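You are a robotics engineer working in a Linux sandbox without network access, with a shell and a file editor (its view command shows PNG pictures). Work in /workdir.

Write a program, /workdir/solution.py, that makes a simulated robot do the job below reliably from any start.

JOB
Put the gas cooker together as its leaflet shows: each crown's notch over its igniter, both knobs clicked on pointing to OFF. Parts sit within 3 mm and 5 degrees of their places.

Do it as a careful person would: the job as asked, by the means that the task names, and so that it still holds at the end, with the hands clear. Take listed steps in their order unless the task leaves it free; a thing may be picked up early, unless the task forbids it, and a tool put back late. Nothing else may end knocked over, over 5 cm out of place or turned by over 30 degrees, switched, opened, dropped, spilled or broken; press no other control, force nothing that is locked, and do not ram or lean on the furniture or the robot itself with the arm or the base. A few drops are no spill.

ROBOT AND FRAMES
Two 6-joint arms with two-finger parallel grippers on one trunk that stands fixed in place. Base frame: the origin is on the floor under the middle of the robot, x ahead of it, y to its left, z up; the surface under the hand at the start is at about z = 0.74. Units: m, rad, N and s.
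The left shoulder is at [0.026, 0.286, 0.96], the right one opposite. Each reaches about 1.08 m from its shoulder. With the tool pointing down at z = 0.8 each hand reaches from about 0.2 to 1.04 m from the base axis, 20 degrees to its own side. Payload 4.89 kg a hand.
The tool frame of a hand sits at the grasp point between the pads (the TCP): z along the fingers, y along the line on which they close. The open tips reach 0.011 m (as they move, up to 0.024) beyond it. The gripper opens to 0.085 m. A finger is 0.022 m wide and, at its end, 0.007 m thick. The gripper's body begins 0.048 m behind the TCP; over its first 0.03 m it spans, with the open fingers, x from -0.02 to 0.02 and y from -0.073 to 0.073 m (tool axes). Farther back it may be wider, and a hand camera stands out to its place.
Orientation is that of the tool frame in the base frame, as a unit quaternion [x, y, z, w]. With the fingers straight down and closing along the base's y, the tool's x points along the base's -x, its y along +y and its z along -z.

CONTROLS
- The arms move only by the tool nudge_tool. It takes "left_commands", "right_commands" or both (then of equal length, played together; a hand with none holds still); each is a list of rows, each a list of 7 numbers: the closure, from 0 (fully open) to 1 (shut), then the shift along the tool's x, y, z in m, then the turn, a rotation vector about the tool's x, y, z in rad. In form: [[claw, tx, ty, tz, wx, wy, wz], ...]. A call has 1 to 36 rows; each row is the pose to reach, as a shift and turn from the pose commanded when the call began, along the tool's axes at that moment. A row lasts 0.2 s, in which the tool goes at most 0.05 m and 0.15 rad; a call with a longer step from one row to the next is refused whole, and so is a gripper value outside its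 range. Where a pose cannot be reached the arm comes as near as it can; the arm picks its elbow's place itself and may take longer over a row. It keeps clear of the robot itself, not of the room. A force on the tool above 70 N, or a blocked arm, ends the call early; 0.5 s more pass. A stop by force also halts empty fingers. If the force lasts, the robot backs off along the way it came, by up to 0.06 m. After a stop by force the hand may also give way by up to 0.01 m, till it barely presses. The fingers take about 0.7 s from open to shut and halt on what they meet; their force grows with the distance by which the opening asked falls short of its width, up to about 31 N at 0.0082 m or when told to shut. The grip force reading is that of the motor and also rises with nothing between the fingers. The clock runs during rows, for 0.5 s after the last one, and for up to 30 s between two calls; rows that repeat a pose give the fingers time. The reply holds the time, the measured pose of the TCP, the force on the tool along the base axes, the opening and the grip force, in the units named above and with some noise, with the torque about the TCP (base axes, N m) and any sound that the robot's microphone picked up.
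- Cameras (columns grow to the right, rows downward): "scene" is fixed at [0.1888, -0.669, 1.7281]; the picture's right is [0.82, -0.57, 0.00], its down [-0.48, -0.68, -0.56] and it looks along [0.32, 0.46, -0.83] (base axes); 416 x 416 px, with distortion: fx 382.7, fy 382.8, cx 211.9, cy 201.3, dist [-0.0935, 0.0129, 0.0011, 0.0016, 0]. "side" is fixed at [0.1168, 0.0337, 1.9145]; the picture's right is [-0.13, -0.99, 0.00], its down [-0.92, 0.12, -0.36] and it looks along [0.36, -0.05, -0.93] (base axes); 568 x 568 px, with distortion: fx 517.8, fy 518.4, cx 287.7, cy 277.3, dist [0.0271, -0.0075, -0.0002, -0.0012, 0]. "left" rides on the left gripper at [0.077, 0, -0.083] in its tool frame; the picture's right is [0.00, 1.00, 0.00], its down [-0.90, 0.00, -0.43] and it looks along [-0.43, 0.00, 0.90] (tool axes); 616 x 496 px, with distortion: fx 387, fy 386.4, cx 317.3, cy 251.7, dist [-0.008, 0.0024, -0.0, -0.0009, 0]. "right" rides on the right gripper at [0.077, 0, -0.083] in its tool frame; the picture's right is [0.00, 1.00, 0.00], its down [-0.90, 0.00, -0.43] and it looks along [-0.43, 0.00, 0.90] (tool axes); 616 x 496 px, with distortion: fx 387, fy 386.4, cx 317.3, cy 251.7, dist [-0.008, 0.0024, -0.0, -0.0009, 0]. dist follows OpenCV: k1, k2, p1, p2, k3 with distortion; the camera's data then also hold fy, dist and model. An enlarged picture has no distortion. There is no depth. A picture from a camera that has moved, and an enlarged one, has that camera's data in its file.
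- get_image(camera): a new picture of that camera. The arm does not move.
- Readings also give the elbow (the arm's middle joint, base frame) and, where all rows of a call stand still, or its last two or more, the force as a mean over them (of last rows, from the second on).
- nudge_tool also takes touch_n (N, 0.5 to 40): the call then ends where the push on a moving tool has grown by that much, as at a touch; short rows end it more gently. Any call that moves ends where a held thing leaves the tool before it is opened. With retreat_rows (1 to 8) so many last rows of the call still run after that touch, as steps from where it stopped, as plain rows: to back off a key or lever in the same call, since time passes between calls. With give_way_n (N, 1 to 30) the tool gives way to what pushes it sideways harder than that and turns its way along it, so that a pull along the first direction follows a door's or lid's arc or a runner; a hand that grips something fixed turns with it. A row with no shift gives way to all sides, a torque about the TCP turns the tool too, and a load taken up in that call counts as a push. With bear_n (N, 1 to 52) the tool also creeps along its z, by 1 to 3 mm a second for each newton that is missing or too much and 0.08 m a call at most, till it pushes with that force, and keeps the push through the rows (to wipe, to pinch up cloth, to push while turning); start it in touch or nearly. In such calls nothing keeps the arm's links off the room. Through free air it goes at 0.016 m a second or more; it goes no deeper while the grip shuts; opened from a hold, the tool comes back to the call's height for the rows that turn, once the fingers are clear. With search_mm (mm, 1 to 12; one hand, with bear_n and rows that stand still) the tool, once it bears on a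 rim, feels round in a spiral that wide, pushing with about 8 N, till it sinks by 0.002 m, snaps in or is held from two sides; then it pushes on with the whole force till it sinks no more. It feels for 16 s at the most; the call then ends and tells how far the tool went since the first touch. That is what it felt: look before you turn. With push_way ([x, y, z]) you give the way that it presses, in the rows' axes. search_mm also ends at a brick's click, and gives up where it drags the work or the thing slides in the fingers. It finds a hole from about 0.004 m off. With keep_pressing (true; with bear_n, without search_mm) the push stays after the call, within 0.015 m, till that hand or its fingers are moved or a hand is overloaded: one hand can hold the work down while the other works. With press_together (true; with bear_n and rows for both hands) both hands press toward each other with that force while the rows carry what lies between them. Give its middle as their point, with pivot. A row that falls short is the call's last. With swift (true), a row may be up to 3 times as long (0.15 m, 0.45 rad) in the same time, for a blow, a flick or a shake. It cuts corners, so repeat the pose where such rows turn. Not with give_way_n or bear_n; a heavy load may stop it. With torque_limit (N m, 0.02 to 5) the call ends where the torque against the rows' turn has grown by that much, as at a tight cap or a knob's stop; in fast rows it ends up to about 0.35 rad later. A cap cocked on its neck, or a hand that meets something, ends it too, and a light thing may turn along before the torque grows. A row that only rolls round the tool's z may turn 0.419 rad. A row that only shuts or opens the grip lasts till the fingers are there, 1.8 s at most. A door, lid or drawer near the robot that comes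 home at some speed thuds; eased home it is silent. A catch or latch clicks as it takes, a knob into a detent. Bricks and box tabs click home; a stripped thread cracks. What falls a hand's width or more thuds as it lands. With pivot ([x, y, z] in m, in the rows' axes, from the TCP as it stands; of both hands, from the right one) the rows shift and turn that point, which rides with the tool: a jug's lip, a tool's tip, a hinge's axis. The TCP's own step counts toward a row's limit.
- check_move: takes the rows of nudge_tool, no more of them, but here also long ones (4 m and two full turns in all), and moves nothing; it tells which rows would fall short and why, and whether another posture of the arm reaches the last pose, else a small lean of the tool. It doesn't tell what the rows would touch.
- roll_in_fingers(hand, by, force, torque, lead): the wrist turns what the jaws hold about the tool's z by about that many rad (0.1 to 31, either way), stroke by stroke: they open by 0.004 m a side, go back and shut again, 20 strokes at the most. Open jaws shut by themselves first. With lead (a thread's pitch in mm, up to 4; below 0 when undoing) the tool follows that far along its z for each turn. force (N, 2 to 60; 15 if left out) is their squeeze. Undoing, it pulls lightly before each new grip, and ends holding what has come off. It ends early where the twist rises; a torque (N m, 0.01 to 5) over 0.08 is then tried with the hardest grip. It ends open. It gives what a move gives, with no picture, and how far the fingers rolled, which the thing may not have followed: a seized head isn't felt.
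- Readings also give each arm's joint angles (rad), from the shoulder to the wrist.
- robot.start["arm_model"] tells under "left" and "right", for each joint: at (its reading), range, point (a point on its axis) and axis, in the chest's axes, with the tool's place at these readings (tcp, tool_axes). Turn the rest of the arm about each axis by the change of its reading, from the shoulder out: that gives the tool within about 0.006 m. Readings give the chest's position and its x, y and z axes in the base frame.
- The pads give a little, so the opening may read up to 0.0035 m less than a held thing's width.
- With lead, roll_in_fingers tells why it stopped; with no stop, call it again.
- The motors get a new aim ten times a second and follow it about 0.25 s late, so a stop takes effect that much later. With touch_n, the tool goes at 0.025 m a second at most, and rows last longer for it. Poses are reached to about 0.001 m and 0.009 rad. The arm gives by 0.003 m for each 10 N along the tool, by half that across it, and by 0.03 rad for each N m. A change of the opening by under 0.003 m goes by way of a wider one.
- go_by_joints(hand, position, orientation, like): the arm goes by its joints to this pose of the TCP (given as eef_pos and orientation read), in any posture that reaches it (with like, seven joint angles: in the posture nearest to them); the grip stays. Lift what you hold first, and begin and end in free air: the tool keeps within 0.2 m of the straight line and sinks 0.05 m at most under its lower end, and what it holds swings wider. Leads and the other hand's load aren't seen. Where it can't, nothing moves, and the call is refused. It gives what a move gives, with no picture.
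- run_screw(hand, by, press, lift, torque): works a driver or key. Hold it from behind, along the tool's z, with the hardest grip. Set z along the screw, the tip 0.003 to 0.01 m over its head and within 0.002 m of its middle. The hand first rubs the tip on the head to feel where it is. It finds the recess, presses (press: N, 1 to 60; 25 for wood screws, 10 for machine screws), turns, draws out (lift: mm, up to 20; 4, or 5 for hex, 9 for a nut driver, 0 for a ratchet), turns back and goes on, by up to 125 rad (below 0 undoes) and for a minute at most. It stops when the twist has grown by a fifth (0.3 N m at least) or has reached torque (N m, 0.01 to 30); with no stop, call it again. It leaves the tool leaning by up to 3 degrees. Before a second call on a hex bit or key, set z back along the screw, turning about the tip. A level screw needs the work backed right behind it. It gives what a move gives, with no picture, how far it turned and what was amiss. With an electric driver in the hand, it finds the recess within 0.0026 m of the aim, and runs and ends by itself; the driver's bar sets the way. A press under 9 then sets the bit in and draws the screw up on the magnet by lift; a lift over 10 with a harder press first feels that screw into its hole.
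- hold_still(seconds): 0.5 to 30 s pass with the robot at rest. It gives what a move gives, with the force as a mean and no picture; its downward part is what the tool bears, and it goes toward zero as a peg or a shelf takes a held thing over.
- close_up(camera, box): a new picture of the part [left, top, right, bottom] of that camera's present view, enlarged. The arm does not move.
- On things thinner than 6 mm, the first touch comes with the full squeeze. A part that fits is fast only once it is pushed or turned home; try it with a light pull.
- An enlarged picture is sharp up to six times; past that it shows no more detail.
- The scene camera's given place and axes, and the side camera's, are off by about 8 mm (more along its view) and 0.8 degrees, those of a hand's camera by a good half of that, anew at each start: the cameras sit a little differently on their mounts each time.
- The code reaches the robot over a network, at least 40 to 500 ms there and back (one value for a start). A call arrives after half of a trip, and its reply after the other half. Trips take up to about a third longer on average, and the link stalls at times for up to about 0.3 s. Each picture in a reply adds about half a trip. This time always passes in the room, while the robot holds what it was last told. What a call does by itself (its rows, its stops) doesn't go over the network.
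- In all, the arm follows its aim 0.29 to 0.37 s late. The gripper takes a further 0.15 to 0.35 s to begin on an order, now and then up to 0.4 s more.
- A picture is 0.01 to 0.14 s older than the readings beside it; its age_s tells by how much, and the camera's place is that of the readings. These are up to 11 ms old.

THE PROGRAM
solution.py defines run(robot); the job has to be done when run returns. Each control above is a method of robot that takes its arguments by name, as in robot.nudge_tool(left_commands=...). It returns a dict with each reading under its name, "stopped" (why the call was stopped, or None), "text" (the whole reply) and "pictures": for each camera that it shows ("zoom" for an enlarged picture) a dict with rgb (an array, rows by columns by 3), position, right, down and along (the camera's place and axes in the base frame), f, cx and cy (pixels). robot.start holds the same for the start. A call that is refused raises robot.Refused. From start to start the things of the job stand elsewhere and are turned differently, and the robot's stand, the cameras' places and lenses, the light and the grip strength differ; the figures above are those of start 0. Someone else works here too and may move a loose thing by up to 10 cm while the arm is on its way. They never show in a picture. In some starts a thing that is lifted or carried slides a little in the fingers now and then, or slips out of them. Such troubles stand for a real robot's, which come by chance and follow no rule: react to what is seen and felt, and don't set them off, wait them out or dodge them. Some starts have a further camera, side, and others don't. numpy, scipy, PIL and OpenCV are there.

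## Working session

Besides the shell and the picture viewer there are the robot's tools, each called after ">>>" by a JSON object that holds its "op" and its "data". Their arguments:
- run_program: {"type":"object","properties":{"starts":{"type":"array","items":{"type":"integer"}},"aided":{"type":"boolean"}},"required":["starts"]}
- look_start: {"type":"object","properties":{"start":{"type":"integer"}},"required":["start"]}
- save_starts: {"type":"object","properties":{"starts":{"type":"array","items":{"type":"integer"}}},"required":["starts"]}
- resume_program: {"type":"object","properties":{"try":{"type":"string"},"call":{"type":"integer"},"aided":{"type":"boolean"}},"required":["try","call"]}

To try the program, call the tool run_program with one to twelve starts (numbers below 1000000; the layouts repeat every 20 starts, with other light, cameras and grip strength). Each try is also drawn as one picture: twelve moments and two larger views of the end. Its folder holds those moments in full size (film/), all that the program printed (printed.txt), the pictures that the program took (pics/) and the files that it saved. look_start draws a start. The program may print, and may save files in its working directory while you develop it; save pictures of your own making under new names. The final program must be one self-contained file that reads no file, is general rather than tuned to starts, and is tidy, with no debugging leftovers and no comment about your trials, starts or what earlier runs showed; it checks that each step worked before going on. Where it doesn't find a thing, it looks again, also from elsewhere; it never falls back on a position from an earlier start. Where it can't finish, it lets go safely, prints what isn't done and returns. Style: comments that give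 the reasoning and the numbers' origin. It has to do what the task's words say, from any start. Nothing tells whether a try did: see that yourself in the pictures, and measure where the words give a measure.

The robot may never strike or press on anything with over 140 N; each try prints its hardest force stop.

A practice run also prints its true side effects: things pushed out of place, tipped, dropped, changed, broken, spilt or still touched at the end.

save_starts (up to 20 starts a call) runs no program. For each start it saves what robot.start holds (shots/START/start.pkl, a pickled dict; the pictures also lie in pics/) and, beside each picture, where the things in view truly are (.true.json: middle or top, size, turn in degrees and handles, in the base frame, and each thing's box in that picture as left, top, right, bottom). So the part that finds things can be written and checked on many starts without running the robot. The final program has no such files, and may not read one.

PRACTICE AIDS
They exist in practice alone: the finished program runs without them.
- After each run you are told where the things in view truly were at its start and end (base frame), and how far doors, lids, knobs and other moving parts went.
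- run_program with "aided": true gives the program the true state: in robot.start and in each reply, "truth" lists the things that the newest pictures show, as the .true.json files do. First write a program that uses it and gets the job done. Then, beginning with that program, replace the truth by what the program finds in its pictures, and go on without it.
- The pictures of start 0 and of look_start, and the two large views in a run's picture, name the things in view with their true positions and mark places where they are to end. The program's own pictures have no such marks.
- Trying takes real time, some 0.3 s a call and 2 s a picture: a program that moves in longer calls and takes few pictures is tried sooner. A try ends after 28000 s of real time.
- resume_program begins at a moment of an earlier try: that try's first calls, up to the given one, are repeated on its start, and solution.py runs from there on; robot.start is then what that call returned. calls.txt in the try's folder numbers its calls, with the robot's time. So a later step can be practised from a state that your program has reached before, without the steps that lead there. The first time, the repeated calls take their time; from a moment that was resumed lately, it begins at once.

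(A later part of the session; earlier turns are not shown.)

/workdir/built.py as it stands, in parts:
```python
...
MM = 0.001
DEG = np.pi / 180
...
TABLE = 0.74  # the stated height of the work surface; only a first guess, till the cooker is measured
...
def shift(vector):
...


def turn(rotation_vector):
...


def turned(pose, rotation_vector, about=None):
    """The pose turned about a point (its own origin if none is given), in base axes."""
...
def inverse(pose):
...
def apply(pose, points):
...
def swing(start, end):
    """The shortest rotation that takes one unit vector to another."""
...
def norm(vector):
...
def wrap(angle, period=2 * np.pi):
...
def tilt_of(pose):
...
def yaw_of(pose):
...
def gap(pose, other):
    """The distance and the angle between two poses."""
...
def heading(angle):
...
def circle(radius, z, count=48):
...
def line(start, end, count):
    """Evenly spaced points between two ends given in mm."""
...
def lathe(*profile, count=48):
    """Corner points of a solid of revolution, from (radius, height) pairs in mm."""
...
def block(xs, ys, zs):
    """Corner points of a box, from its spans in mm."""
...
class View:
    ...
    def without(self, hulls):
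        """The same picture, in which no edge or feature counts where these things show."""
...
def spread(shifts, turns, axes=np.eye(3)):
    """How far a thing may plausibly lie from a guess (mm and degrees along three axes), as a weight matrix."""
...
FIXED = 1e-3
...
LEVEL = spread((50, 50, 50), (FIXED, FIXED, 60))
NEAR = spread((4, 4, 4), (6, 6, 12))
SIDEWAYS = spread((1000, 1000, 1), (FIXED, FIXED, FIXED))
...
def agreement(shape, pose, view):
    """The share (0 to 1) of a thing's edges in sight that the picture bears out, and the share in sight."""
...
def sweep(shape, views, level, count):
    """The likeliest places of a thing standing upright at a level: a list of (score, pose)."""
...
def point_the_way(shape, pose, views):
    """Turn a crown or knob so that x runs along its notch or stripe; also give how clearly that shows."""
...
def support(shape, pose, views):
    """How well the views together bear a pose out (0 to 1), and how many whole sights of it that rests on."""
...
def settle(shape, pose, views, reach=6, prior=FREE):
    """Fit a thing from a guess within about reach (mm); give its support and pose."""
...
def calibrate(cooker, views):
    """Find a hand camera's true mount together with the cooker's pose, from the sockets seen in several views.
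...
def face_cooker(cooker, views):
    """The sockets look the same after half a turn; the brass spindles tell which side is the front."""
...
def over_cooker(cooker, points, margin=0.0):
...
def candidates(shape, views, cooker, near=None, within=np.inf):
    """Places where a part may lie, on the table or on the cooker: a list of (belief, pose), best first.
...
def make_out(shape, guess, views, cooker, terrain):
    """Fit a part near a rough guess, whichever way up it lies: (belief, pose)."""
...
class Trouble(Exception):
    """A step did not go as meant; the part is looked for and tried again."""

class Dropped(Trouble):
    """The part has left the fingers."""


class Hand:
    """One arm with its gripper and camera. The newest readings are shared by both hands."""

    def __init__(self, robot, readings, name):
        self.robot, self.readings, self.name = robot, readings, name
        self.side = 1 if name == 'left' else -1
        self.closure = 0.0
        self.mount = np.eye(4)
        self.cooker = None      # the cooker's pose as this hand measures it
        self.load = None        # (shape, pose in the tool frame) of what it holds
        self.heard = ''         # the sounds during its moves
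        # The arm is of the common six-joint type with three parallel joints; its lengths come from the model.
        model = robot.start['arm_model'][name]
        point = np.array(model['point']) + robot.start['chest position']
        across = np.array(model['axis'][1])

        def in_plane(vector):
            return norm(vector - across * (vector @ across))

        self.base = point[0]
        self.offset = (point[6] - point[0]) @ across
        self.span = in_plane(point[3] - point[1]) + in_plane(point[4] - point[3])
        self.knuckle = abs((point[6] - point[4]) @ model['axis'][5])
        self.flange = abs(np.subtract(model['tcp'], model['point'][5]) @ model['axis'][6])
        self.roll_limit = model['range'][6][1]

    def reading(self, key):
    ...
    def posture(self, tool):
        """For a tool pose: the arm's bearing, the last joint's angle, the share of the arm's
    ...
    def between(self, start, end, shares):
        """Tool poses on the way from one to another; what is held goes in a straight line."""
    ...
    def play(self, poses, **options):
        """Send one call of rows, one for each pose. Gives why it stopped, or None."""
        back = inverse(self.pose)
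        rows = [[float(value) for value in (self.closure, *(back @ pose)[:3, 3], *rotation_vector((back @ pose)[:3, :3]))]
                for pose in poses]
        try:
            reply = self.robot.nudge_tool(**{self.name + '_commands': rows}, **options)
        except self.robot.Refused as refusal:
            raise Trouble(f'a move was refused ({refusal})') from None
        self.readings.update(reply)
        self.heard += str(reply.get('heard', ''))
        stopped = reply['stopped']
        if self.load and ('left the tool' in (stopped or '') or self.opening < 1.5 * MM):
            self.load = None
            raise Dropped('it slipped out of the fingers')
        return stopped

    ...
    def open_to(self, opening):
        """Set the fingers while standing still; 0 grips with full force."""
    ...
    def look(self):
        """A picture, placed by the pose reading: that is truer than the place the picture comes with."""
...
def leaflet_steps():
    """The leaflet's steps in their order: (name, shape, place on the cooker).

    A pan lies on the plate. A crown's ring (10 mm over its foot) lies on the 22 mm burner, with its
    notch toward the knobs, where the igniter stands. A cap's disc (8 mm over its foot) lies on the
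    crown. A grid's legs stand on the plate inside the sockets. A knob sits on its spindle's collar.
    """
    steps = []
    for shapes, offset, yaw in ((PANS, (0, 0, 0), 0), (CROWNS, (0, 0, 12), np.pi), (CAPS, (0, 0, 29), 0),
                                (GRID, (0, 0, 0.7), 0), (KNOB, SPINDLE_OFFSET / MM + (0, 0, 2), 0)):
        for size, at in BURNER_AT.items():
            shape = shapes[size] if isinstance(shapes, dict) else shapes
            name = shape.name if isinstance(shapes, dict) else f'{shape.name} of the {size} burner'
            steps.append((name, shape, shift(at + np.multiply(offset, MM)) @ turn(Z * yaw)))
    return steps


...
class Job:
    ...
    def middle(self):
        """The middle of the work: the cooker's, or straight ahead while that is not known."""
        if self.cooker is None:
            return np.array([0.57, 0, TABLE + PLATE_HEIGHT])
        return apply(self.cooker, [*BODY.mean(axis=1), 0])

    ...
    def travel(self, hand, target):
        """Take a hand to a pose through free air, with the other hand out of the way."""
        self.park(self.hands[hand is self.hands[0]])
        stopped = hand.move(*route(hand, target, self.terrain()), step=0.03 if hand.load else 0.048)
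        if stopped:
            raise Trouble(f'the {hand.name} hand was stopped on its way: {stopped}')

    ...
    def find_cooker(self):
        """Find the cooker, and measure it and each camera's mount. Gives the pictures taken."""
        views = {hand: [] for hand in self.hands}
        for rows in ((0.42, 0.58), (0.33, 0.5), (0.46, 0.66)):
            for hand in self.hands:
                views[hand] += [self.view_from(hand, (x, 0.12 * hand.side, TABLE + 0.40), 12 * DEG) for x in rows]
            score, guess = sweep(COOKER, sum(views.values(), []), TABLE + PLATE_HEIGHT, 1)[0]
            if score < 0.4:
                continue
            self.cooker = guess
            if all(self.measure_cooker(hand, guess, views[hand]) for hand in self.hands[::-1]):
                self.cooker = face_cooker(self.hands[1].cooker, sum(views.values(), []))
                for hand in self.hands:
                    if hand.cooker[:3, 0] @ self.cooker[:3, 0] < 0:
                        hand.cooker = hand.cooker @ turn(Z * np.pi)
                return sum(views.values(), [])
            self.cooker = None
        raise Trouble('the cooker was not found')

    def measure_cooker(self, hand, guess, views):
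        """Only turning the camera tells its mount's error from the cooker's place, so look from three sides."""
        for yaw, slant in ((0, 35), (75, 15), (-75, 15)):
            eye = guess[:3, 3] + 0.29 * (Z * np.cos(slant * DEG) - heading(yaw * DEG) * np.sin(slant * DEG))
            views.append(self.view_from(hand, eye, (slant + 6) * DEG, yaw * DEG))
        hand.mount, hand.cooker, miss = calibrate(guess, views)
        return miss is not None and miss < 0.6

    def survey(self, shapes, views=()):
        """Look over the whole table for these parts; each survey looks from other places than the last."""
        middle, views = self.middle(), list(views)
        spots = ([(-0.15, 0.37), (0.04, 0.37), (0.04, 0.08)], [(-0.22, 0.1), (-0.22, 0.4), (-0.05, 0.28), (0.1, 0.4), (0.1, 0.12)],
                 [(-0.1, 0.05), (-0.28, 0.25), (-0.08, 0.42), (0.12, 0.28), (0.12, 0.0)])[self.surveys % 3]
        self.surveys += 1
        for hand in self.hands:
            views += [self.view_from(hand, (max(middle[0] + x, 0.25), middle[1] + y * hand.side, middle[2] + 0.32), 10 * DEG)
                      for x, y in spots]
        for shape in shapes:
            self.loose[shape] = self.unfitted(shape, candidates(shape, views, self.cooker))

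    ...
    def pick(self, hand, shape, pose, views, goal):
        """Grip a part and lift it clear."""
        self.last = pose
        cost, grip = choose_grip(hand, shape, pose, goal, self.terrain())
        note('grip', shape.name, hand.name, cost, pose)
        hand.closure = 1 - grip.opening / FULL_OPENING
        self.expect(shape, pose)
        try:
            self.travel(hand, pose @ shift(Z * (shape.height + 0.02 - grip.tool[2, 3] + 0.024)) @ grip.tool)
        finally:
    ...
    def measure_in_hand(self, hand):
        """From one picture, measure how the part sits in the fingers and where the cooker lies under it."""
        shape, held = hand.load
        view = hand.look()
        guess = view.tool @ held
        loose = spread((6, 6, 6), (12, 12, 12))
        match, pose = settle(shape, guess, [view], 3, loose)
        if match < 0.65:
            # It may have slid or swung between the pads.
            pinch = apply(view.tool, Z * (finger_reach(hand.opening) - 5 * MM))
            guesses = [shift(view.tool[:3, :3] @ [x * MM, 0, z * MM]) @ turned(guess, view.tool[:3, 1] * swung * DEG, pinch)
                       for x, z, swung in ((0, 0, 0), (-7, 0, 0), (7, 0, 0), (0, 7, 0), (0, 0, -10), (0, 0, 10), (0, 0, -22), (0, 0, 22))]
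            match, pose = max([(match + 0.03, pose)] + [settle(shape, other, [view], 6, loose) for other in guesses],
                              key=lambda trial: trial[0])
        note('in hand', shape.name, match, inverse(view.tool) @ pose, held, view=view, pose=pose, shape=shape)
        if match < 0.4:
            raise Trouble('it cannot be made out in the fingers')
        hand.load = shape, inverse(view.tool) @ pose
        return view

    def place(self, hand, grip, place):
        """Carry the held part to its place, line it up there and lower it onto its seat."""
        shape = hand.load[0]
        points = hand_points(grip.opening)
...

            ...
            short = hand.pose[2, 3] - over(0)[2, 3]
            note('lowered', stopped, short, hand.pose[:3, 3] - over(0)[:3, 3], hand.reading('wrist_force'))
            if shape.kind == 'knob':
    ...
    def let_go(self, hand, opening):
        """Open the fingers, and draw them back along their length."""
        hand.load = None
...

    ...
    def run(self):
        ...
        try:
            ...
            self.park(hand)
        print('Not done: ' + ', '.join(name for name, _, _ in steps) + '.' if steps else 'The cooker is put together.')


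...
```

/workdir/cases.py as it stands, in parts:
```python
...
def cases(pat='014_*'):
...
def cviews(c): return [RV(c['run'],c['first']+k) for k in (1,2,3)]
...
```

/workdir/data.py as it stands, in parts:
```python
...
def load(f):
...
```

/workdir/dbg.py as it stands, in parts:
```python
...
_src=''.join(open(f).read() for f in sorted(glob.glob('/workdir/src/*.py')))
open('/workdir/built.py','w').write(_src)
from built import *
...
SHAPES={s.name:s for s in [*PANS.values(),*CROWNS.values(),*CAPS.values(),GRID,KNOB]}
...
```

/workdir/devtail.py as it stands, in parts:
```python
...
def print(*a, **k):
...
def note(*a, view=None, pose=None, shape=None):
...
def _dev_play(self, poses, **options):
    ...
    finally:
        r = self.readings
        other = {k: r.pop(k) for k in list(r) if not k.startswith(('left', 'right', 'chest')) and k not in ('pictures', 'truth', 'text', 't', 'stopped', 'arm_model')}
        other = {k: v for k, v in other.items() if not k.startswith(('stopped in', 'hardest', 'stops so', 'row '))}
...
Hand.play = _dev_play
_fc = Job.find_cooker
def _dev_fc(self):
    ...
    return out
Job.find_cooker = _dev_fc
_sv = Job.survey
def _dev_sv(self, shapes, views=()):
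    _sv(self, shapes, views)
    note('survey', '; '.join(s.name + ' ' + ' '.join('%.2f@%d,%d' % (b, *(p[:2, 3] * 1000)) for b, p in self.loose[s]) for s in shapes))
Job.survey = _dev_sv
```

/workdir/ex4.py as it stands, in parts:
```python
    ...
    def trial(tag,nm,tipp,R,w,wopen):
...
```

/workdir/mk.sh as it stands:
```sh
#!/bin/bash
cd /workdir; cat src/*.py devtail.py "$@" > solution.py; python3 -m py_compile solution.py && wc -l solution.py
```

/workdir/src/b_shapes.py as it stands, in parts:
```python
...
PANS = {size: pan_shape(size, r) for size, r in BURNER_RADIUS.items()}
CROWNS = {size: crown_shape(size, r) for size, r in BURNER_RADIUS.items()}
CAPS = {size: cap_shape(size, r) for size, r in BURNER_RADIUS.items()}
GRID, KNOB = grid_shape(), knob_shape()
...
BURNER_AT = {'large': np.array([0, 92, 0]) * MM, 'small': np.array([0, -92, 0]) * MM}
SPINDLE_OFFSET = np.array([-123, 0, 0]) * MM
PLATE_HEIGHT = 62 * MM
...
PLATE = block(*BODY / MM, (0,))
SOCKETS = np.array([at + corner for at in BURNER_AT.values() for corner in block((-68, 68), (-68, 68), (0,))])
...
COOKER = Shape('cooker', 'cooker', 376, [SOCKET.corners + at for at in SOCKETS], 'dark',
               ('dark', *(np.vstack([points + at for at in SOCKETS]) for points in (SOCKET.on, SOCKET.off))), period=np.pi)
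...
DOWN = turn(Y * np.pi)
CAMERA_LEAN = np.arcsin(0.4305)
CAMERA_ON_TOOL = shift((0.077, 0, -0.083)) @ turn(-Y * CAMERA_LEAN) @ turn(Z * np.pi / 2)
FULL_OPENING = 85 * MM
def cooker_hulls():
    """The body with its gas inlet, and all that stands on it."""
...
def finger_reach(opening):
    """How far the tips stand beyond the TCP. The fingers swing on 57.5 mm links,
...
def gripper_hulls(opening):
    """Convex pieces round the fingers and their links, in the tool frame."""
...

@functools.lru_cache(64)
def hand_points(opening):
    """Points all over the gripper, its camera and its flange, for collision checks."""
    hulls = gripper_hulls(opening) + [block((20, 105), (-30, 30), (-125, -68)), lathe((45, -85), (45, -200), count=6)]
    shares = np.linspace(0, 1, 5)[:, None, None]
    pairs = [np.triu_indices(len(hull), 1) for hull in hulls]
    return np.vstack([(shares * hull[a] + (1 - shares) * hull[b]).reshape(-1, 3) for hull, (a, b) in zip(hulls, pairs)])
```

```bash
cd /workdir && cat > src/f_plan.py <<'E'


# ---------------------------------------------------------------------------
# Choosing grips and paths
# ---------------------------------------------------------------------------

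BOARD = 8 * MM      # the thickness of the boards on which most parts lie
EASY, BLOCKED, HOPELESS = 7, 15, 60     # marks on the scale of awkwardness


class Terrain:
    """How high things stand over each spot of the table; floor is the level of the ground nearby, if known."""

    CELL, CORNER = 2 * MM, np.array([0.0, -1.0])

    def __init__(self, table, hulls, floor=0.0):
        self.table, floor = table, max(table, floor) + MM
        heights = np.full((1000, 650), floor, np.float32)
        for hull in sorted(hulls, key=lambda hull: hull[:, 2].max()):
            outline = cv2.convexHull(np.round((hull[:, :2] - self.CORNER) / self.CELL).astype(np.int32))
            cv2.fillConvexPoly(heights, outline, float(max(hull[:, 2].max(), floor)))
        self.tight = cv2.dilate(heights, np.ones((3, 3), np.uint8))
        # With 10 mm to spare all round, and as if there were a board everywhere.
        self.roomy = np.maximum(cv2.dilate(heights, cv2.getStructuringElement(cv2.MORPH_ELLIPSE, (11, 11))), table + BOARD)

    def depth(self, points, heights):
        """How far the deepest point is under a height map; below zero it is clear by that much."""
        at = np.clip(np.round((points[..., :2] - self.CORNER) / self.CELL).astype(int), 0, np.array(heights.shape[::-1]) - 1)
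        return (heights[at[..., 1], at[..., 0]] - points[..., 2]).max(axis=-1)


class Grip:
    """A way to hold a part: the tool's pose in the part's frame, the width it closes on,
    the opening to approach and let go with, and how much worse than the best way it is."""

    def __init__(self, tip, axes, width, spare, penalty=0.0):
        self.width, self.opening, self.penalty = width * MM, min((width + spare) * MM, FULL_OPENING), penalty
        self.tool = shift(np.asarray(tip) * MM) @ axes @ shift(-Z * finger_reach(self.width))

    @property
    def points(self):
        return hand_points(self.opening, self.width)


SPINS = [turn(Z * angle) for angle in np.arange(0, 360, 10) * DEG]


@functools.lru_cache(None)
def fitting_grips(shape):
    """The grips that are good enough to fit a part with. The finger tips' places are given in mm."""
    width = shape.width / MM
    if shape.kind == 'pan':
        # Wider than the gripper opens, so its 3.5 mm wall is pinched, with the fingers at the wall's slant.
        return [Grip(apply(spin, (width / 2 - 6.6, 0, 6)), spin @ turn(Y * 21 * DEG) @ roll @ DOWN, 3.5, 9.5)
                for spin in SPINS for roll in SPINS[9::18]]
    if shape.kind == 'crown':
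        # The tips stay above the ring's lower edge, and the fingers leave the notch in sight.
        return [Grip((0, 0, 12.5), spin @ DOWN, width, 16, abs(spin[1, 0]) + 0.3 * (spin[0, 0] < 0)) for spin in SPINS]
    if shape.kind == 'cap':
        return [Grip((0, 0, 7.3), spin @ DOWN, width, 16) for spin in SPINS]
    if shape.kind == 'grid':
        # By a pan support, as near the middle as the cap allows; best with the camera over the middle.
        return [Grip(apply(spin, (45, 0, 41)), spin @ roll @ DOWN, 5.5, 18, penalty)
                for spin in SPINS[::9] for roll, penalty in zip(SPINS[::18], (0, 3))]
    # The ridge lines a knob up between the pads; round the base will do where the ridge is out of reach.
    return ([Grip((0, 0, 17.5), spin @ DOWN, 10, 16) for spin in SPINS[::18]]
            + [Grip((0, 0, 7), spin @ DOWN, width, 14, 4) for spin in SPINS])


def swung_grips(contact, axes, width, pitches, inset=0.0):
    """Grips that close along y of these axes on one point, with the fingers swung about that line.

    The point lies well within the pads or, to keep them off the ground or a wall, near their end or a
    corner; inset moves it along the part's axis toward the hand.
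    """
    swings = [axes @ turn(Y * pitch * DEG) @ roll @ DOWN for pitch in pitches for roll in SPINS[::18]]
    return [Grip(contact - inset * swung[2, 2] * Z + apply(swung, (aside, 0, depth)), swung, width, spare, penalty)
            for swung in swings
            for aside, depth, spare, penalty in ((0, 8, 16, 0.5), (0, 4, 16, 1.5), (-7, 4, 16, 2.5), (7, 4, 16, 2.5), (0, 6, 7, 3))]


@functools.lru_cache(None)
def rescue_grips(shape):
    """Grips for a part that lies awkwardly; they serve to lay it down better."""
    width = shape.width / MM
    if shape.kind == 'pan':
        # From below, across the 24 mm ring, with one finger in the hole.
        families = [(apply(spin, (width / 2 - 12.7, 0, 1.5)), spin @ SPINS[9], 23.4, (145, 180, 215)) for spin in SPINS]
    elif shape.kind == 'grid':
        # By a support from above or outside; from below, where a support leaves the frame at 13 degrees.
        families = [(apply(spin, (48, 0, 52)), spin, 5.5, range(-40, 90, 20)) for spin in SPINS[::9]]
        families += [(apply(spin, (67, 0, 34)), spin @ turn(-Y * 13 * DEG) @ SPINS[9], 5.5, range(135, 230, 15))
                     for spin in SPINS[::9]]
    else:
        # Across the drum between its two rings, from any side.
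        top, bottom = (mark[0][0, 2] / MM for mark in shape.skeleton)
        families = [(Z * (top + bottom) / 2, spin, width, range(0, 360, 15), (top - bottom) / 4) for spin in SPINS[:18]]
    return fitting_grips(shape) + [grip for family in families for grip in swung_grips(*family)]


def look_alikes(shape, pose):
    """The poses in which a part is fitted equally well."""
    return [pose @ turn(Z * angle) for angle in np.arange(0, 2 * np.pi - 0.01, shape.period or 15 * DEG)]


def awkwardness(hand, tool, points, terrain):
    """The cost of a tool pose: about 1 if all is well, and 20 if the hand is 4 mm into something."""
    bearing, roll, stretch, joints = hand.posture(tool)
    points = np.vstack([apply(tool, points), wrist_points(joints)])
    cost = 0.1 * roll ** 2 + 100 * max(abs(roll) - hand.roll_limit + 0.5, 0) ** 2
    # Folded to under 0.18 of its stretch, the arm meets its own shoulder.
    cost += 4000 * max(0.26 - stretch, stretch - 0.9, 0) ** 2
    # Leaning is awkward, and most of all along the parallel joints, where the wrist locks.
    cost += 2 * (1 + tool[2, 2]) + 100 * max(abs(tool[:3, 2] @ heading(bearing + np.pi / 2)) - 0.8, 0)
    cost += 20 * np.clip(terrain.depth(points, terrain.tight) / (4 * MM), 0, 5)
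    cost += 2 * np.clip(terrain.depth(points, terrain.roomy) / (10 * MM) + 0.5, 0, 1)
    # The table ends about 0.65 m to each side of the cooker, where a wall may stand,
    # and the leaflet leans back from about 0.21 m behind its middle.
    x, y, _ = (points - apply(hand.cooker, PLATE.mean(axis=0))).T
    behind = x - 0.20 - 0.7 * np.minimum(points[:, 2] - terrain.table, 0.3)
    return cost + 400 * max(np.abs(y).max() - 0.61, 0) + 400 * behind[np.abs(y) < 0.26].max(initial=0)


def least(options):
    """The option whose first entry, its cost, is lowest."""
    return min(options, key=lambda option: option[0], default=(np.inf, None))


def best_placing(hand, shape, held, goal, points, terrain):
    """The least awkward of a goal's look-alikes for a part held so: (cost, pose of the part)."""
    return least((awkwardness(hand, pose @ inverse(held), points, terrain), pose) for pose in look_alikes(shape, goal))


def best_resting(hand, shape, held, spots, points, terrain, limit=np.inf):
    """How to lay a part that is held so on one of these (cost, spot) pairs: (cost, pose of the part).

    It is laid as nearly upright as the tool can lean. Let go at a tilt
    of up to about 70 degrees, a part tips the rest of the way by itself.
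    """
    righting = swing(inverse(held)[:3, 2], -Z)
    lean, best = norm(righting), (limit, None)
    for tilt in np.array([0, 15, 30, 45, 55, 62, 68, 75, 85]) * DEG:
        risk = 3 * tilt + 20 * max(tilt - 65 * DEG, 0)
        if lean - tilt > 82 * DEG or tilt > lean or risk > best[0]:
            continue
        for spin in SPINS[::2]:
            pose = spin @ turn(righting * tilt / max(lean, 1e-9))
            pose = shift(-apply(pose, shape.middle) * [1, 1, 0] - apply(pose, shape.corners)[:, 2].min() * Z) @ pose
            best = least([best] + [(risk + cost + awkwardness(hand, shift(spot) @ pose @ inverse(held), points, terrain),
                                    shift(spot) @ pose) for cost, spot in spots if risk + cost < best[0]])
    return best


def picking_costs(hand, pose, grips, terrain, failed):
    """The grips that come from above, cheapest first: (cost, grip). Tool poses that failed before are shunned."""
    options = []
    for grip in grips:
        tool = pose @ grip.tool
        if tool[2, 2] < -np.cos(60 * DEG):
            repeats = sum(np.all(np.less(gap(tool, other), (0.012, 25 * DEG))) for other in failed)
            options.append((grip.penalty + 6 * repeats + awkwardness(hand, tool, grip.points, terrain), grip))
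    return sorted(options, key=lambda option: option[0])


def grip_for_fitting(hand, shape, pose, goal, terrain, failed):
    """The fitting grip that is least awkward both where the part lies and where it goes: (cost, grip)."""
    options = picking_costs(hand, pose, fitting_grips(shape), terrain, failed)
    if not shape.period:
        return least(options)   # a round part can be turned to suit any grip
    placings = {grip: best_placing(hand, shape, inverse(grip.tool), goal, grip.points, terrain)[0] for grip in fitting_grips(shape)}
    return least((cost + placings[grip] - min(placings.values()), grip) for cost, grip in options)


def grip_for_resting(hand, shape, pose, spots, terrain, failed, limit=np.inf):
    """The grip with which a part is best picked up and laid down: (cost, grip)."""
    best, slants = (limit, None), set()
    for cost, grip in picking_costs(hand, pose, rescue_grips(shape), terrain, failed):
        # Grips at the same slant to the part's axis lay it down alike.
        slant = tuple(np.round(grip.tool[2, :3], 1))
        if cost < min(best[0], HOPELESS) and slant not in slants:
            slants.add(slant)
            resting, pose = best_resting(hand, shape, inverse(grip.tool), spots, grip.points, terrain, best[0] - cost)
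            if pose is not None:
                best = cost + resting, grip
    return best


def route(hand, target, terrain):
    """Tool poses that lead to a target in an arch over whatever stands on the way."""
    points, spare = hand_points((1 - hand.closure) * FULL_OPENING, hand.opening), 20 * MM
    if hand.load:
        shape, held = hand.load
        points = np.vstack([hand_points(hand.opening, hand.opening), apply(held, np.vstack([shape.corners, shape.on]))])
        spare = 12 * MM
    shares = np.linspace(0, 1, 60)
    path = hand.between(hand.pose, target, shares)
    lifts = np.array([max(terrain.depth(np.vstack([apply(pose, points), wrist_points(hand.posture(pose)[3])]), terrain.roomy) + spare, 0)
                      for pose in path])
    # The arch is the taut string over the lifts that are needed.
    arch = [0]
    while arch[-1] < len(path) - 1:
        k = arch[-1]
        slopes = (lifts[k + 1:] - lifts[k]) / (shares[k + 1:] - shares[k])
        arch.append(len(path) - 1 - slopes[::-1].argmax())
    return *(shift(Z * lifts[k]) @ path[k] for k in arch if lifts[k] > 0), target


def camera_pose(eye, pitch, yaw=0.0):
    """The tool pose that puts the camera at a point, looking pitch ahead of straight down."""
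    axes = turn(Z * yaw) @ turn(Y * (CAMERA_LEAN - pitch)) @ DOWN
    return shift(eye) @ axes @ shift(-CAMERA_ON_TOOL[:3, 3])
E
python3 - <<'E'
p='src/b_shapes.py'; s=open(p).read()
s=s[:s.index("@functools.lru_cache(64)")]
s+='''@functools.lru_cache(64)
def hand_points(opening, later):
    """Points all over the gripper, its camera and its flange, and on the pads at a later opening, for collision checks."""
    hulls = gripper_hulls(opening) + gripper_hulls(later)[::4]
    hulls += [block((20, 105), (-30, 30), (-125, -68)), lathe((45, -85), (45, -200), count=6)]
    shares = np.linspace(0, 1, 5)[:, None, None]
    pairs = [np.triu_indices(len(hull), 1) for hull in hulls]
    points = np.vstack([(shares * hull[a] + (1 - shares) * hull[b]).reshape(-1, 3) for hull, (a, b) in zip(hulls, pairs)])
    return np.unique(points.round(4), axis=0)


WRIST_HOUSING = lathe((20, -75), (55, -55), (75, 0), count=8)


def wrist_points(joints):
    """Points round the lower halves of the wrist joints' housings (0.06 m in radius), with some room to spare."""
    return (joints[:, None] + WRIST_HOUSING).reshape(-1, 3)
'''
open(p,'w').write(s)
p='src/c_view.py'; s=open(p).read()
s=s.replace("NEAR = spread(","FLAT = spread((50, 50, FIXED), (FIXED, FIXED, 60))\nNEAR = spread(")
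open(p,'w').write(s)
p='src/e_hand.py'; s=open(p).read()
s=s.replace('''class Dropped(Trouble):
    """The part has left the fingers."""
''','''class Dropped(Trouble):
    """The part has left the fingers, about at this point."""

    def __init__(self, shape, point):
        super().__init__(f'the {shape.name} slipped out of the fingers')
        self.shape, self.point = shape, point
''')
s=s.replace('''        back = inverse(self.pose)
        rows''','''        start = self.pose
        back = inverse(start)
        rows''')
s=s.replace('''            self.load = None
            raise Dropped('it slipped out of the fingers')''','''            (shape, held), self.load = self.load, None
            first, last = (apply(tool @ held, shape.middle) for tool in (start, self.pose))
            # The arm goes on for about two rows after the loss.
            raise Dropped(shape, last + (first - last) * min(0.06 / (norm(first - last) + 1e-9), 1))''')
open(p,'w').write(s)
E
cat > src/g_job.py <<'E'


# ---------------------------------------------------------------------------
# The job
# ---------------------------------------------------------------------------

class Part:
    """A part in the pose in which it was last seen, and how sure that sighting was (0 to 1)."""

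    def __init__(self, shape, pose, sure=1.0):
        self.shape, self.pose, self.sure = shape, pose, sure

    @property
    def middle(self):
        return apply(self.pose, self.shape.middle)

    def hulls(self):
        return [apply(self.pose, hull) for hull in self.shape.hulls]


class Step(Part):
    """A part in its place: on which burner and where on the cooker. Its pose follows from the cooker's."""

    def __init__(self, shape, size, place):
        super().__init__(shape, None)
        self.size, self.place = size, place
        self.name = shape.name if size in shape.name else f'{shape.name} of the {size} burner'

    def covers(self, other):
        """Whether this part has to come off before the other can be handled."""
        stack = ('pan', 'crown', 'cap', 'grid')
        return (self.size == other.size and self.shape.kind in stack
                and other.shape.kind in stack[:stack.index(self.shape.kind)])


def leaflet_steps():
    """The leaflet's steps in their order: pans, crowns, caps, grids, knobs.

    A pan lies on the plate. A crown's ring (10 mm over its foot) lies on the 22 mm burner, with its
    notch toward the knobs, where the igniter stands. A cap's disc (8 mm over its foot) lies on the
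    crown. A grid's legs stand on the plate inside the sockets. A knob sits on its spindle's collar,
    with its stripe toward the burners, where OFF is marked.
    """
    return [Step(shapes[size], size, shift(at + np.multiply(offset, MM)) @ turn(Z * yaw))
            for shapes, offset, yaw in ((PANS, (0, 0, 0), 0), (CROWNS, (0, 0, 12), np.pi), (CAPS, (0, 0, 29), 0),
                                        (dict.fromkeys(BURNER_AT, GRID), (0, 0, 0.7), 0),
                                        (dict.fromkeys(BURNER_AT, KNOB), SPINDLE_OFFSET / MM + (0, 0, 2), 0))
            for size, at in BURNER_AT.items()]


def misfit(shape, pose, goal):
    """How far a part is from its place, as a share of what is allowed.

    The job allows 3 mm and 5 degrees, of which some is kept for the error of measuring. Caps and
    knobs are glossy black, so their height and slope are measured less well; but one that is not
    home rides 8 mm or more high. A grid with one leg out of its socket slopes by only 3 degrees.
    """
    error = inverse(goal) @ pose
    middle = apply(error, shape.middle) - shape.middle
    high, tilted, twisted = {'cap': (4, 5, 5), 'knob': (4.5, 5, 4.5), 'grid': (2.6, 2, 3.5)}.get(shape.kind, (2.6, 3.5, 3.5))
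    twist = wrap(yaw_of(error), shape.period) if shape.period else 0
    return max(norm(middle[:2]) / (2.4 * MM), abs(middle[2]) / (high * MM), tilt_of(error) / (tilted * DEG), abs(twist) / (twisted * DEG))


# How far over its seat a part first meets the cooker: a pan meets the burner, a crown the igniter,
# a cap the crown, a grid the sockets and a knob the spindle.
ENTRY = {'pan': 22 * MM, 'crown': 12 * MM, 'cap': 8 * MM, 'grid': 7 * MM, 'knob': 15 * MM}
# A true match is believed at 0.5 or more even in deep shade, and mostly at 0.7; a false one seldom above 0.45.
LIKELY, CERTAIN = 0.47, 0.6


class Bench:
    """What lies on the table, and how the hands get about and look at it."""

    def __init__(self, robot):
        readings = dict(robot.start)
        self.hands = [Hand(robot, readings, name) for name in ('left', 'right')]
        self.steps = leaflet_steps()
        self.cooker = None
        self.fitted = []    # the steps that are done
        self.loose = []     # sightings of the other parts
        self.surveys = 0

    def things(self, but=()):
        return [part for part in self.fitted + self.loose if part.sure > LIKELY and part not in but]

    def terrain(self, but=(), floor=0.0):
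        if self.cooker is None:
            # Nothing of the job stands higher than this, the leaflet aside.
            return Terrain(TABLE + 0.12, [])
        hulls = [apply(self.cooker, hull) for hull in cooker_hulls()]
        hulls += [apply(part.pose, solid) for part in self.things(but) for solid in part.shape.solids]
        return Terrain(self.cooker[2, 3] - PLATE_HEIGHT, hulls, floor)

    def middle(self):
        """The middle of the work: the cooker's, or straight ahead while that is not known."""
        if self.cooker is None:
            return np.array([0.57, 0, TABLE + PLATE_HEIGHT])
        return apply(self.cooker, PLATE.mean(axis=0))

    def hand_for(self, point):
        return self.hands[int(point[1] < self.middle()[1])]

    # ----- getting about -----

    def park(self, hand):
        rest = shift([0.36, self.middle()[1] + 0.37 * hand.side, TABLE + 0.31]) @ DOWN
        if gap(hand.pose, rest)[0] > 0.02:
            hand.move(*route(hand, rest, self.terrain()), step=0.048)

    def travel(self, hand, target):
        """Take a hand to a pose through free air, with the other hand out of the way."""
        self.park(self.hands[hand is self.hands[0]])
        stopped = hand.move(*route(hand, target, self.terrain()), step=0.03 if hand.load else 0.048)
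        if stopped:
            raise Trouble(f'the {hand.name} hand was stopped on its way ({stopped})')

    def view_from(self, hand, eye, pitch, yaw=0.0):
        self.travel(hand, camera_pose(eye, pitch, yaw))
        return hand.look()

    def eye_for(self, hand, point, back, inward, height):
        """A place for the camera over a point; never far out, where a wall or the shelf may be."""
        x, y, _ = self.middle()
        return np.clip(point + [-back, -hand.side * inward, height], (0.22, y - 0.4, 0), (x + 0.2, y + 0.4, 2))

    def view_of(self, hand, point, back=0.02, inward=0.0, height=0.24):
        eye = self.eye_for(hand, point, back, inward, height)
        # Aimed a little beyond the point, which then shows above the fingers.
        return self.view_from(hand, eye, np.arctan2(point[0] - eye[0], height) + 8 * DEG)

    def slanted_view_of(self, hand, part, first):
        """A second picture of a part, well apart from the first and from a side where nothing hides it."""
        terrain, rim = self.terrain(), part.middle + circle(0.4 * part.shape.width, 0, 8)

        def drawback(offset):
            eye = self.eye_for(hand, part.middle, *offset)
            sight_lines = rim[:, None] + np.linspace(0.03, 0.4, 20)[:, None] * (eye - rim[:, None])
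            return np.mean(terrain.depth(sight_lines, terrain.tight) > 0) + max(1 - norm(eye - first.eye) / 0.08, 0)

        return self.view_of(hand, part.middle, *min(((0.1, 0.06, 0.21), (0.1, -0.06, 0.21), (0, 0.11, 0.21), (0, -0.11, 0.21)),
                                                    key=drawback))

    def masked(self, views, shape, point=None):
        """The views without the fitted things that could pass for a part's edges, and without
        the plate if the part lies beside the cooker, where the plate may hide it."""
        known = self.fitted + [Part(COOKER, self.cooker)]
        hulls = [hull for part in known if part.shape.cue == shape.cue for hull in part.hulls()]
        if point is not None and not over_cooker(self.cooker, point, 0.4 * shape.width):
            hulls.append(apply(self.cooker, PLATE))
        return [view.without(hulls) for view in views]

    # ----- the cooker -----

    def set_cooker(self, pose):
        """Take in the cooker's pose, and face each hand's own measure of it the same way."""
        self.cooker = pose
        for step in self.steps:
            step.pose = pose @ step.place
        for hand in self.hands:
            if hand.cooker[:3, 0] @ pose[:3, 0] < 0:
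                hand.cooker = hand.cooker @ turn(Z * np.pi)

    def overviews(self, hand, rows):
        return [self.view_from(hand, (x, 0.12 * hand.side, TABLE + 0.40), 12 * DEG) for x in rows]

    def find_cooker(self):
        """Find the cooker, and measure it and each camera's mount. Gives the pictures taken."""
        views = {hand: [] for hand in self.hands}
        for rows in ((0.42, 0.58), (0.33, 0.5), (0.46, 0.66)):
            for hand in self.hands:
                views[hand] += self.overviews(hand, rows)
            score, guess = sweep(COOKER, sum(views.values(), []), TABLE + PLATE_HEIGHT, 1)[0]
            if score < 0.4:
                continue
            self.cooker = guess
            if all(self.measure_cooker(hand, guess, views[hand]) for hand in self.hands[::-1]):
                self.set_cooker(face_cooker(self.hands[1].cooker, sum(views.values(), [])))
                return sum(views.values(), [])
            self.cooker = None
        raise Missing('the cooker was not found')

    def measure_cooker(self, hand, guess, views):
        """Only turning the camera tells its mount's error from the cooker's place, so look from three sides."""
        for yaw, slant in ((0, 35), (75, 15), (-75, 15)):
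            eye = guess[:3, 3] + 0.29 * (Z * np.cos(slant * DEG) - heading(yaw * DEG) * np.sin(slant * DEG))
            views.append(self.view_from(hand, eye, (slant + 6) * DEG, yaw * DEG))
        hand.mount, hand.cooker, miss = calibrate(guess, views)
        return miss is not None and miss < 0.6

    def follow_cooker(self, hand, view, resting=()):
        """See by its sockets whether the cooker stands where it did, and measure it anew if not. Tells if it has moved."""
        def shifted(pose):
            return norm(apply(pose, SOCKETS) - apply(hand.cooker, SOCKETS)).max() > 2 * MM

        view = view.without([hull for part in self.fitted + list(resting) for hull in part.hulls()])
        match, pose = settle(COOKER, hand.cooker, [view], 3, spread((2, 2, FIXED), (FIXED, FIXED, FIXED)))
        note('sockets', match, agreement(COOKER, pose, view)[1], pose[:3, 3] - hand.cooker[:3, 3])
        if agreement(COOKER, pose, view)[1] < 0.12 or (match > 0.35 and not shifted(pose)):
            return False
        views = self.overviews(hand, self.middle()[0] - np.array([0.15, 0]))
        guesses = [hand.cooker] + [guess for _, guess in sweep(COOKER, views, hand.cooker[2, 3], 3)]
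        match, pose = max((settle(COOKER, guess, views, 9, FLAT) for guess in guesses), key=lambda trial: trial[0])
        pose = max((pose, pose @ turn(Z * np.pi)), key=lambda way: way[:3, 0] @ hand.cooker[:3, 0])
        note('cooker again', match, pose, hand.cooker)
        if match < 0.35 or not shifted(pose):
            return False
        move = pose @ inverse(hand.cooker)
        for each in self.hands:
            each.cooker = move @ each.cooker
        self.set_cooker(move @ self.cooker)
        return True

    # ----- the loose parts -----

    def rivals(self, part):
        """Other sightings that would be the same thing: at the same spot, and alike in colour and size."""
        return [other for other in self.loose if other is not part and other.shape.cue == part.shape.cue
                and 0.5 < other.shape.width / part.shape.width < 2
                and norm((other.middle - part.middle)[:2]) < 0.3 * max(other.shape.width, part.shape.width)]

    def remember(self, part):
        """Keep a sighting, unless a surer one says that something else lies there."""
        rivals = self.rivals(part)
        if all(other.sure < max(part.sure, LIKELY) or other.shape is part.shape for other in rivals):
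            self.loose = [other for other in self.loose if other not in rivals or part.sure < LIKELY] + [part]

    def survey(self, shapes, views=()):
        """Look over the whole table for these parts; each survey looks from other places than the last."""
        middle, views = self.middle(), list(views)
        spots = ([(-0.15, 0.37), (0.04, 0.37), (0.04, 0.08)], [(-0.22, 0.1), (-0.22, 0.4), (-0.05, 0.28), (0.1, 0.4), (0.1, 0.12)],
                 [(-0.1, 0.05), (-0.28, 0.25), (-0.08, 0.42), (0.12, 0.28), (0.12, 0.0)])[self.surveys % 3]
        self.surveys += 1
        for hand in self.hands:
            views += [self.view_from(hand, (max(middle[0] + x, 0.25), middle[1] + y * hand.side, middle[2] + 0.32), 10 * DEG)
                      for x, y in spots]
        self.loose = [part for part in self.loose if part.shape not in shapes]
        found = [Part(shape, pose, sure) for shape in shapes
                 for sure, pose in candidates(shape, self.masked(views, shape), self.cooker)[:5]]
        for part in sorted(found, key=lambda part: -part.sure):
            self.remember(part)

    def follow_neighbours(self, hand, view):
        """Bring those loose parts up to date that a picture shows are no longer where they were seen."""
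        for part in self.things(but=self.fitted):
            views = self.masked([view], part.shape, part.middle)
            if agreement(part.shape, part.pose, views[0])[1] > 0.8 and settle(part.shape, part.pose, views, 6, NEAR)[0] < 0.3:
                part.sure = 0.4
                for sure, pose in candidates(part.shape, views, hand.cooker, part.middle, 0.13)[:1]:
                    if sure > LIKELY:
                        part.sure, part.pose = sure, pose
                note('neighbour', part.shape.name, part.sure, part.pose)

    def inspect(self, shape, point):
        """Look closely for a part near a point. Gives the hand, the part and the pictures, or None."""
        hand = self.hand_for(point)
        first = self.view_of(hand, point)
        self.loose = [part for part in self.loose if part.shape is not shape or norm((part.middle - point)[:2]) > 0.03]
        self.follow_neighbours(hand, first)
        best, aim, views = (Part(shape, None, LIKELY), None), None, None
        for sure, pose in candidates(shape, self.masked([first], shape), hand.cooker, point, 0.17)[:4]:
            guess = Part(shape, pose)
            if any(other.sure > max(sure, CERTAIN) or other.shape is shape and other.sure > LIKELY for other in self.rivals(guess)):
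                continue
            if aim is None or norm(guess.middle - aim) > 0.08:
                aim = guess.middle
                above = first if norm((aim - point)[:2]) < 0.07 else self.view_of(hand, aim)
                views = [above, self.slanted_view_of(hand, guess, above)]
            sure, pose = make_out(shape, pose, self.masked(views, shape, guess.middle), hand.cooker, self.terrain())
            part = Part(shape, pose, sure)
            note('made out', shape.name, sure, pose, view=views[1], pose=pose, shape=shape)
            if sure > max([best[0].sure] + [other.sure for other in self.rivals(part) if other.shape is not shape]):
                best = part, views
            if best[0].sure > CERTAIN:
                break
        if best[1] is None:
            return None
        self.remember(best[0])
        return hand, *best

    def find(self, shape, lead, near):
        """Look for a part: first where it was last (lead), then at its likely places, those near
        a point first; when none is left, survey again. Gives the hand, the part and the pictures."""
        points = [] if lead is None else [lead]
        for round_ in range(4):
            if round_:
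                self.survey([shape])
            # Faint sightings are only worth a look once a fresh survey has brought nothing better.
            likely = [part for part in self.loose if part.shape is shape and (round_ or part.sure > 0.35)]
            likely.sort(key=lambda part: 0.1 * norm(part.middle - near) - min(part.sure, 0.55))
            for point in points + [part.middle for part in likely]:
                found = self.inspect(shape, point)
                if found:
                    return found
            points = []
        raise Missing(f'the {shape.name} was not found')


class Job(Bench):
    """Handling the parts, step by step."""

    def __init__(self, robot):
        super().__init__(robot)
        self.leads = {}         # shape: the point where the part that was last handled should be
        self.in_the_way = []    # shapes of the parts to be laid aside before anything else, the last one first
        self.failed = []        # tool poses from which a grip did not work
        self.used_spots = []
        self.grip = None
        self.in_doubt = False   # whether a mishap may have disturbed the fitted parts

    def undone(self):
        return [step for step in self.steps if step not in self.fitted]

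    # ----- picking up and laying down -----

    def free_spots(self, hand, shape, point, terrain):
        """Up to ten places on the hand's side of the table with room for a part, as (cost, spot)."""
        room = np.vstack([circle(r, MM, 32) for r in np.linspace(0, 0.7 * shape.width + 0.015, 8)])
        middle = self.middle() * [1, 1, 0] + (terrain.table + BOARD) * Z
        # The table's front edge is about 0.2 m before the cooker's middle.
        spots = [middle + [x, y * hand.side, 0] for x in np.arange(-0.1 + 0.3 * shape.width, 0.16, 0.04)
                 for y in np.arange(0.17, 0.5, 0.04)]
        # The edge of a board cannot be felt in advance, so a spot is not used twice if there are others.
        spots = [(3 * norm(spot - point) + 3 * any(norm(spot - used) < 0.05 for used in self.used_spots)
                  + 1000 * max(terrain.depth(spot + room, terrain.roomy), 0), spot) for spot in spots]
        spread_out = []
        for cost, spot in sorted(spots, key=lambda option: option[0]):
            if all(norm(spot - other) > 0.07 for _, other in spread_out):
                spread_out.append((cost, spot))
        return spread_out[:10]

    def plan(self, hand, part, step, but=()):
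        """How to pick a part up: (cost, grip, whether it can go straight to the step's place)."""
        shape, pose = part.shape, part.pose
        # It lies on the table or on a board, so the ground there is as high as its lowest point, up to a board's height.
        floor = min(apply(pose, shape.corners)[:, 2].min(), hand.cooker[2, 3] - PLATE_HEIGHT + BOARD)
        terrain = self.terrain([part, *but], floor)
        cost, grip = grip_for_fitting(hand, shape, pose, hand.cooker @ step.place, terrain, self.failed) if step else (np.inf, None)
        if cost > EASY:
            spots = self.free_spots(hand, shape, part.middle, terrain)
            other_cost, other = grip_for_resting(hand, shape, pose, spots, terrain, self.failed, cost - 2)
            if other:
                return picking_costs(hand, pose, [other], terrain, self.failed)[0][0], other, False
        return cost, grip, True

    def make_room(self, hand, part, step, cost):
        """If another part keeps the fingers from this one, have that laid aside first. Tells whether one does."""
        movable = [other for other in self.things() if other.shape is not part.shape and other.shape not in self.in_the_way
                   and norm(other.middle - part.middle) < 0.2
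                   and not (other in self.fitted and (other.shape is KNOB or any(top.covers(other) for top in self.fitted)))]
        # Undoing a step is the worse of the two.
        eased, other = least((self.plan(hand, part, step, [other])[0] + 5 * (other in self.fitted), other) for other in movable)
        if eased > min(cost - 8, HOPELESS):
            return False
        if other in self.fitted and part.shape not in self.in_the_way:
            self.in_the_way.append(part.shape)      # or it would be walled in again at once
        self.take_away(other)
        return True

    def take_away(self, part):
        print(f'The {part.shape.name} is in the way.')
        if part in self.fitted:
            self.fitted.remove(part)
            self.remember(Part(part.shape, part.pose))
        self.in_the_way.append(part.shape)
        self.leads[part.shape] = part.middle

    def pick(self, hand, part, views, grip):
        """Grip a part and lift it clear."""
        shape = part.shape
        hand.closure = 1 - grip.opening / FULL_OPENING
        self.failed.append(part.pose @ grip.tool)
        self.travel(hand, part.pose @ grip.tool @ shift(-Z * 0.045))
        # It may have been moved meanwhile: a last look from just above.
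        views = self.masked(views + [hand.look()], shape, part.middle)
        closer = settle(shape, part.pose, views, 3, LEVEL if shape.kind == 'cap' and tilt_of(part.pose) < 0.1 * DEG else NEAR)[1]
        match, share = agreement(shape, closer, views[-1])
        note('closer', shape.name, match, share, closer)
        if share > 0.25 and match < 0.45 * part.sure:
            raise Trouble(f'the {shape.name} is no longer where it was seen')
        target = closer @ grip.tool
        hand.move(target, step=0.005, touch_n=6)
        if np.any(np.greater(gap(hand.pose, target), (3 * MM, 4 * DEG))):
            raise Trouble(f'the fingers did not get down to the {shape.name}')
        hand.open_to(0)
        note('gripped', hand.opening, grip.width, (inverse(target) @ hand.pose)[:3, 3])
        if not max(grip.width - 4 * MM, 1.5 * MM) < hand.opening < grip.width + 4 * MM:
            raise Trouble(f'the fingers did not close on the {shape.name} as expected')
        self.failed.pop()
        self.loose.remove(part)
        # The pads have drawn the part to their middle and turned it to lie along them.
        slip = (inverse(hand.pose) @ target)[:3, 3] * [1, 0, 1]
        hand.load, self.grip = (shape, shift(slip) @ inverse(grip.tool)), grip
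        hand.move(shift(Z * 0.025) @ hand.pose, step=0.015)

    def let_go(self, hand, distance=0.035):
        """Open the fingers, and draw them back along their length."""
        opening = self.grip.opening if hand.load else min(hand.opening + 0.01, FULL_OPENING)
        hand.load = None
        if hand.closure > 1 - opening / FULL_OPENING:
            hand.open_to(opening)
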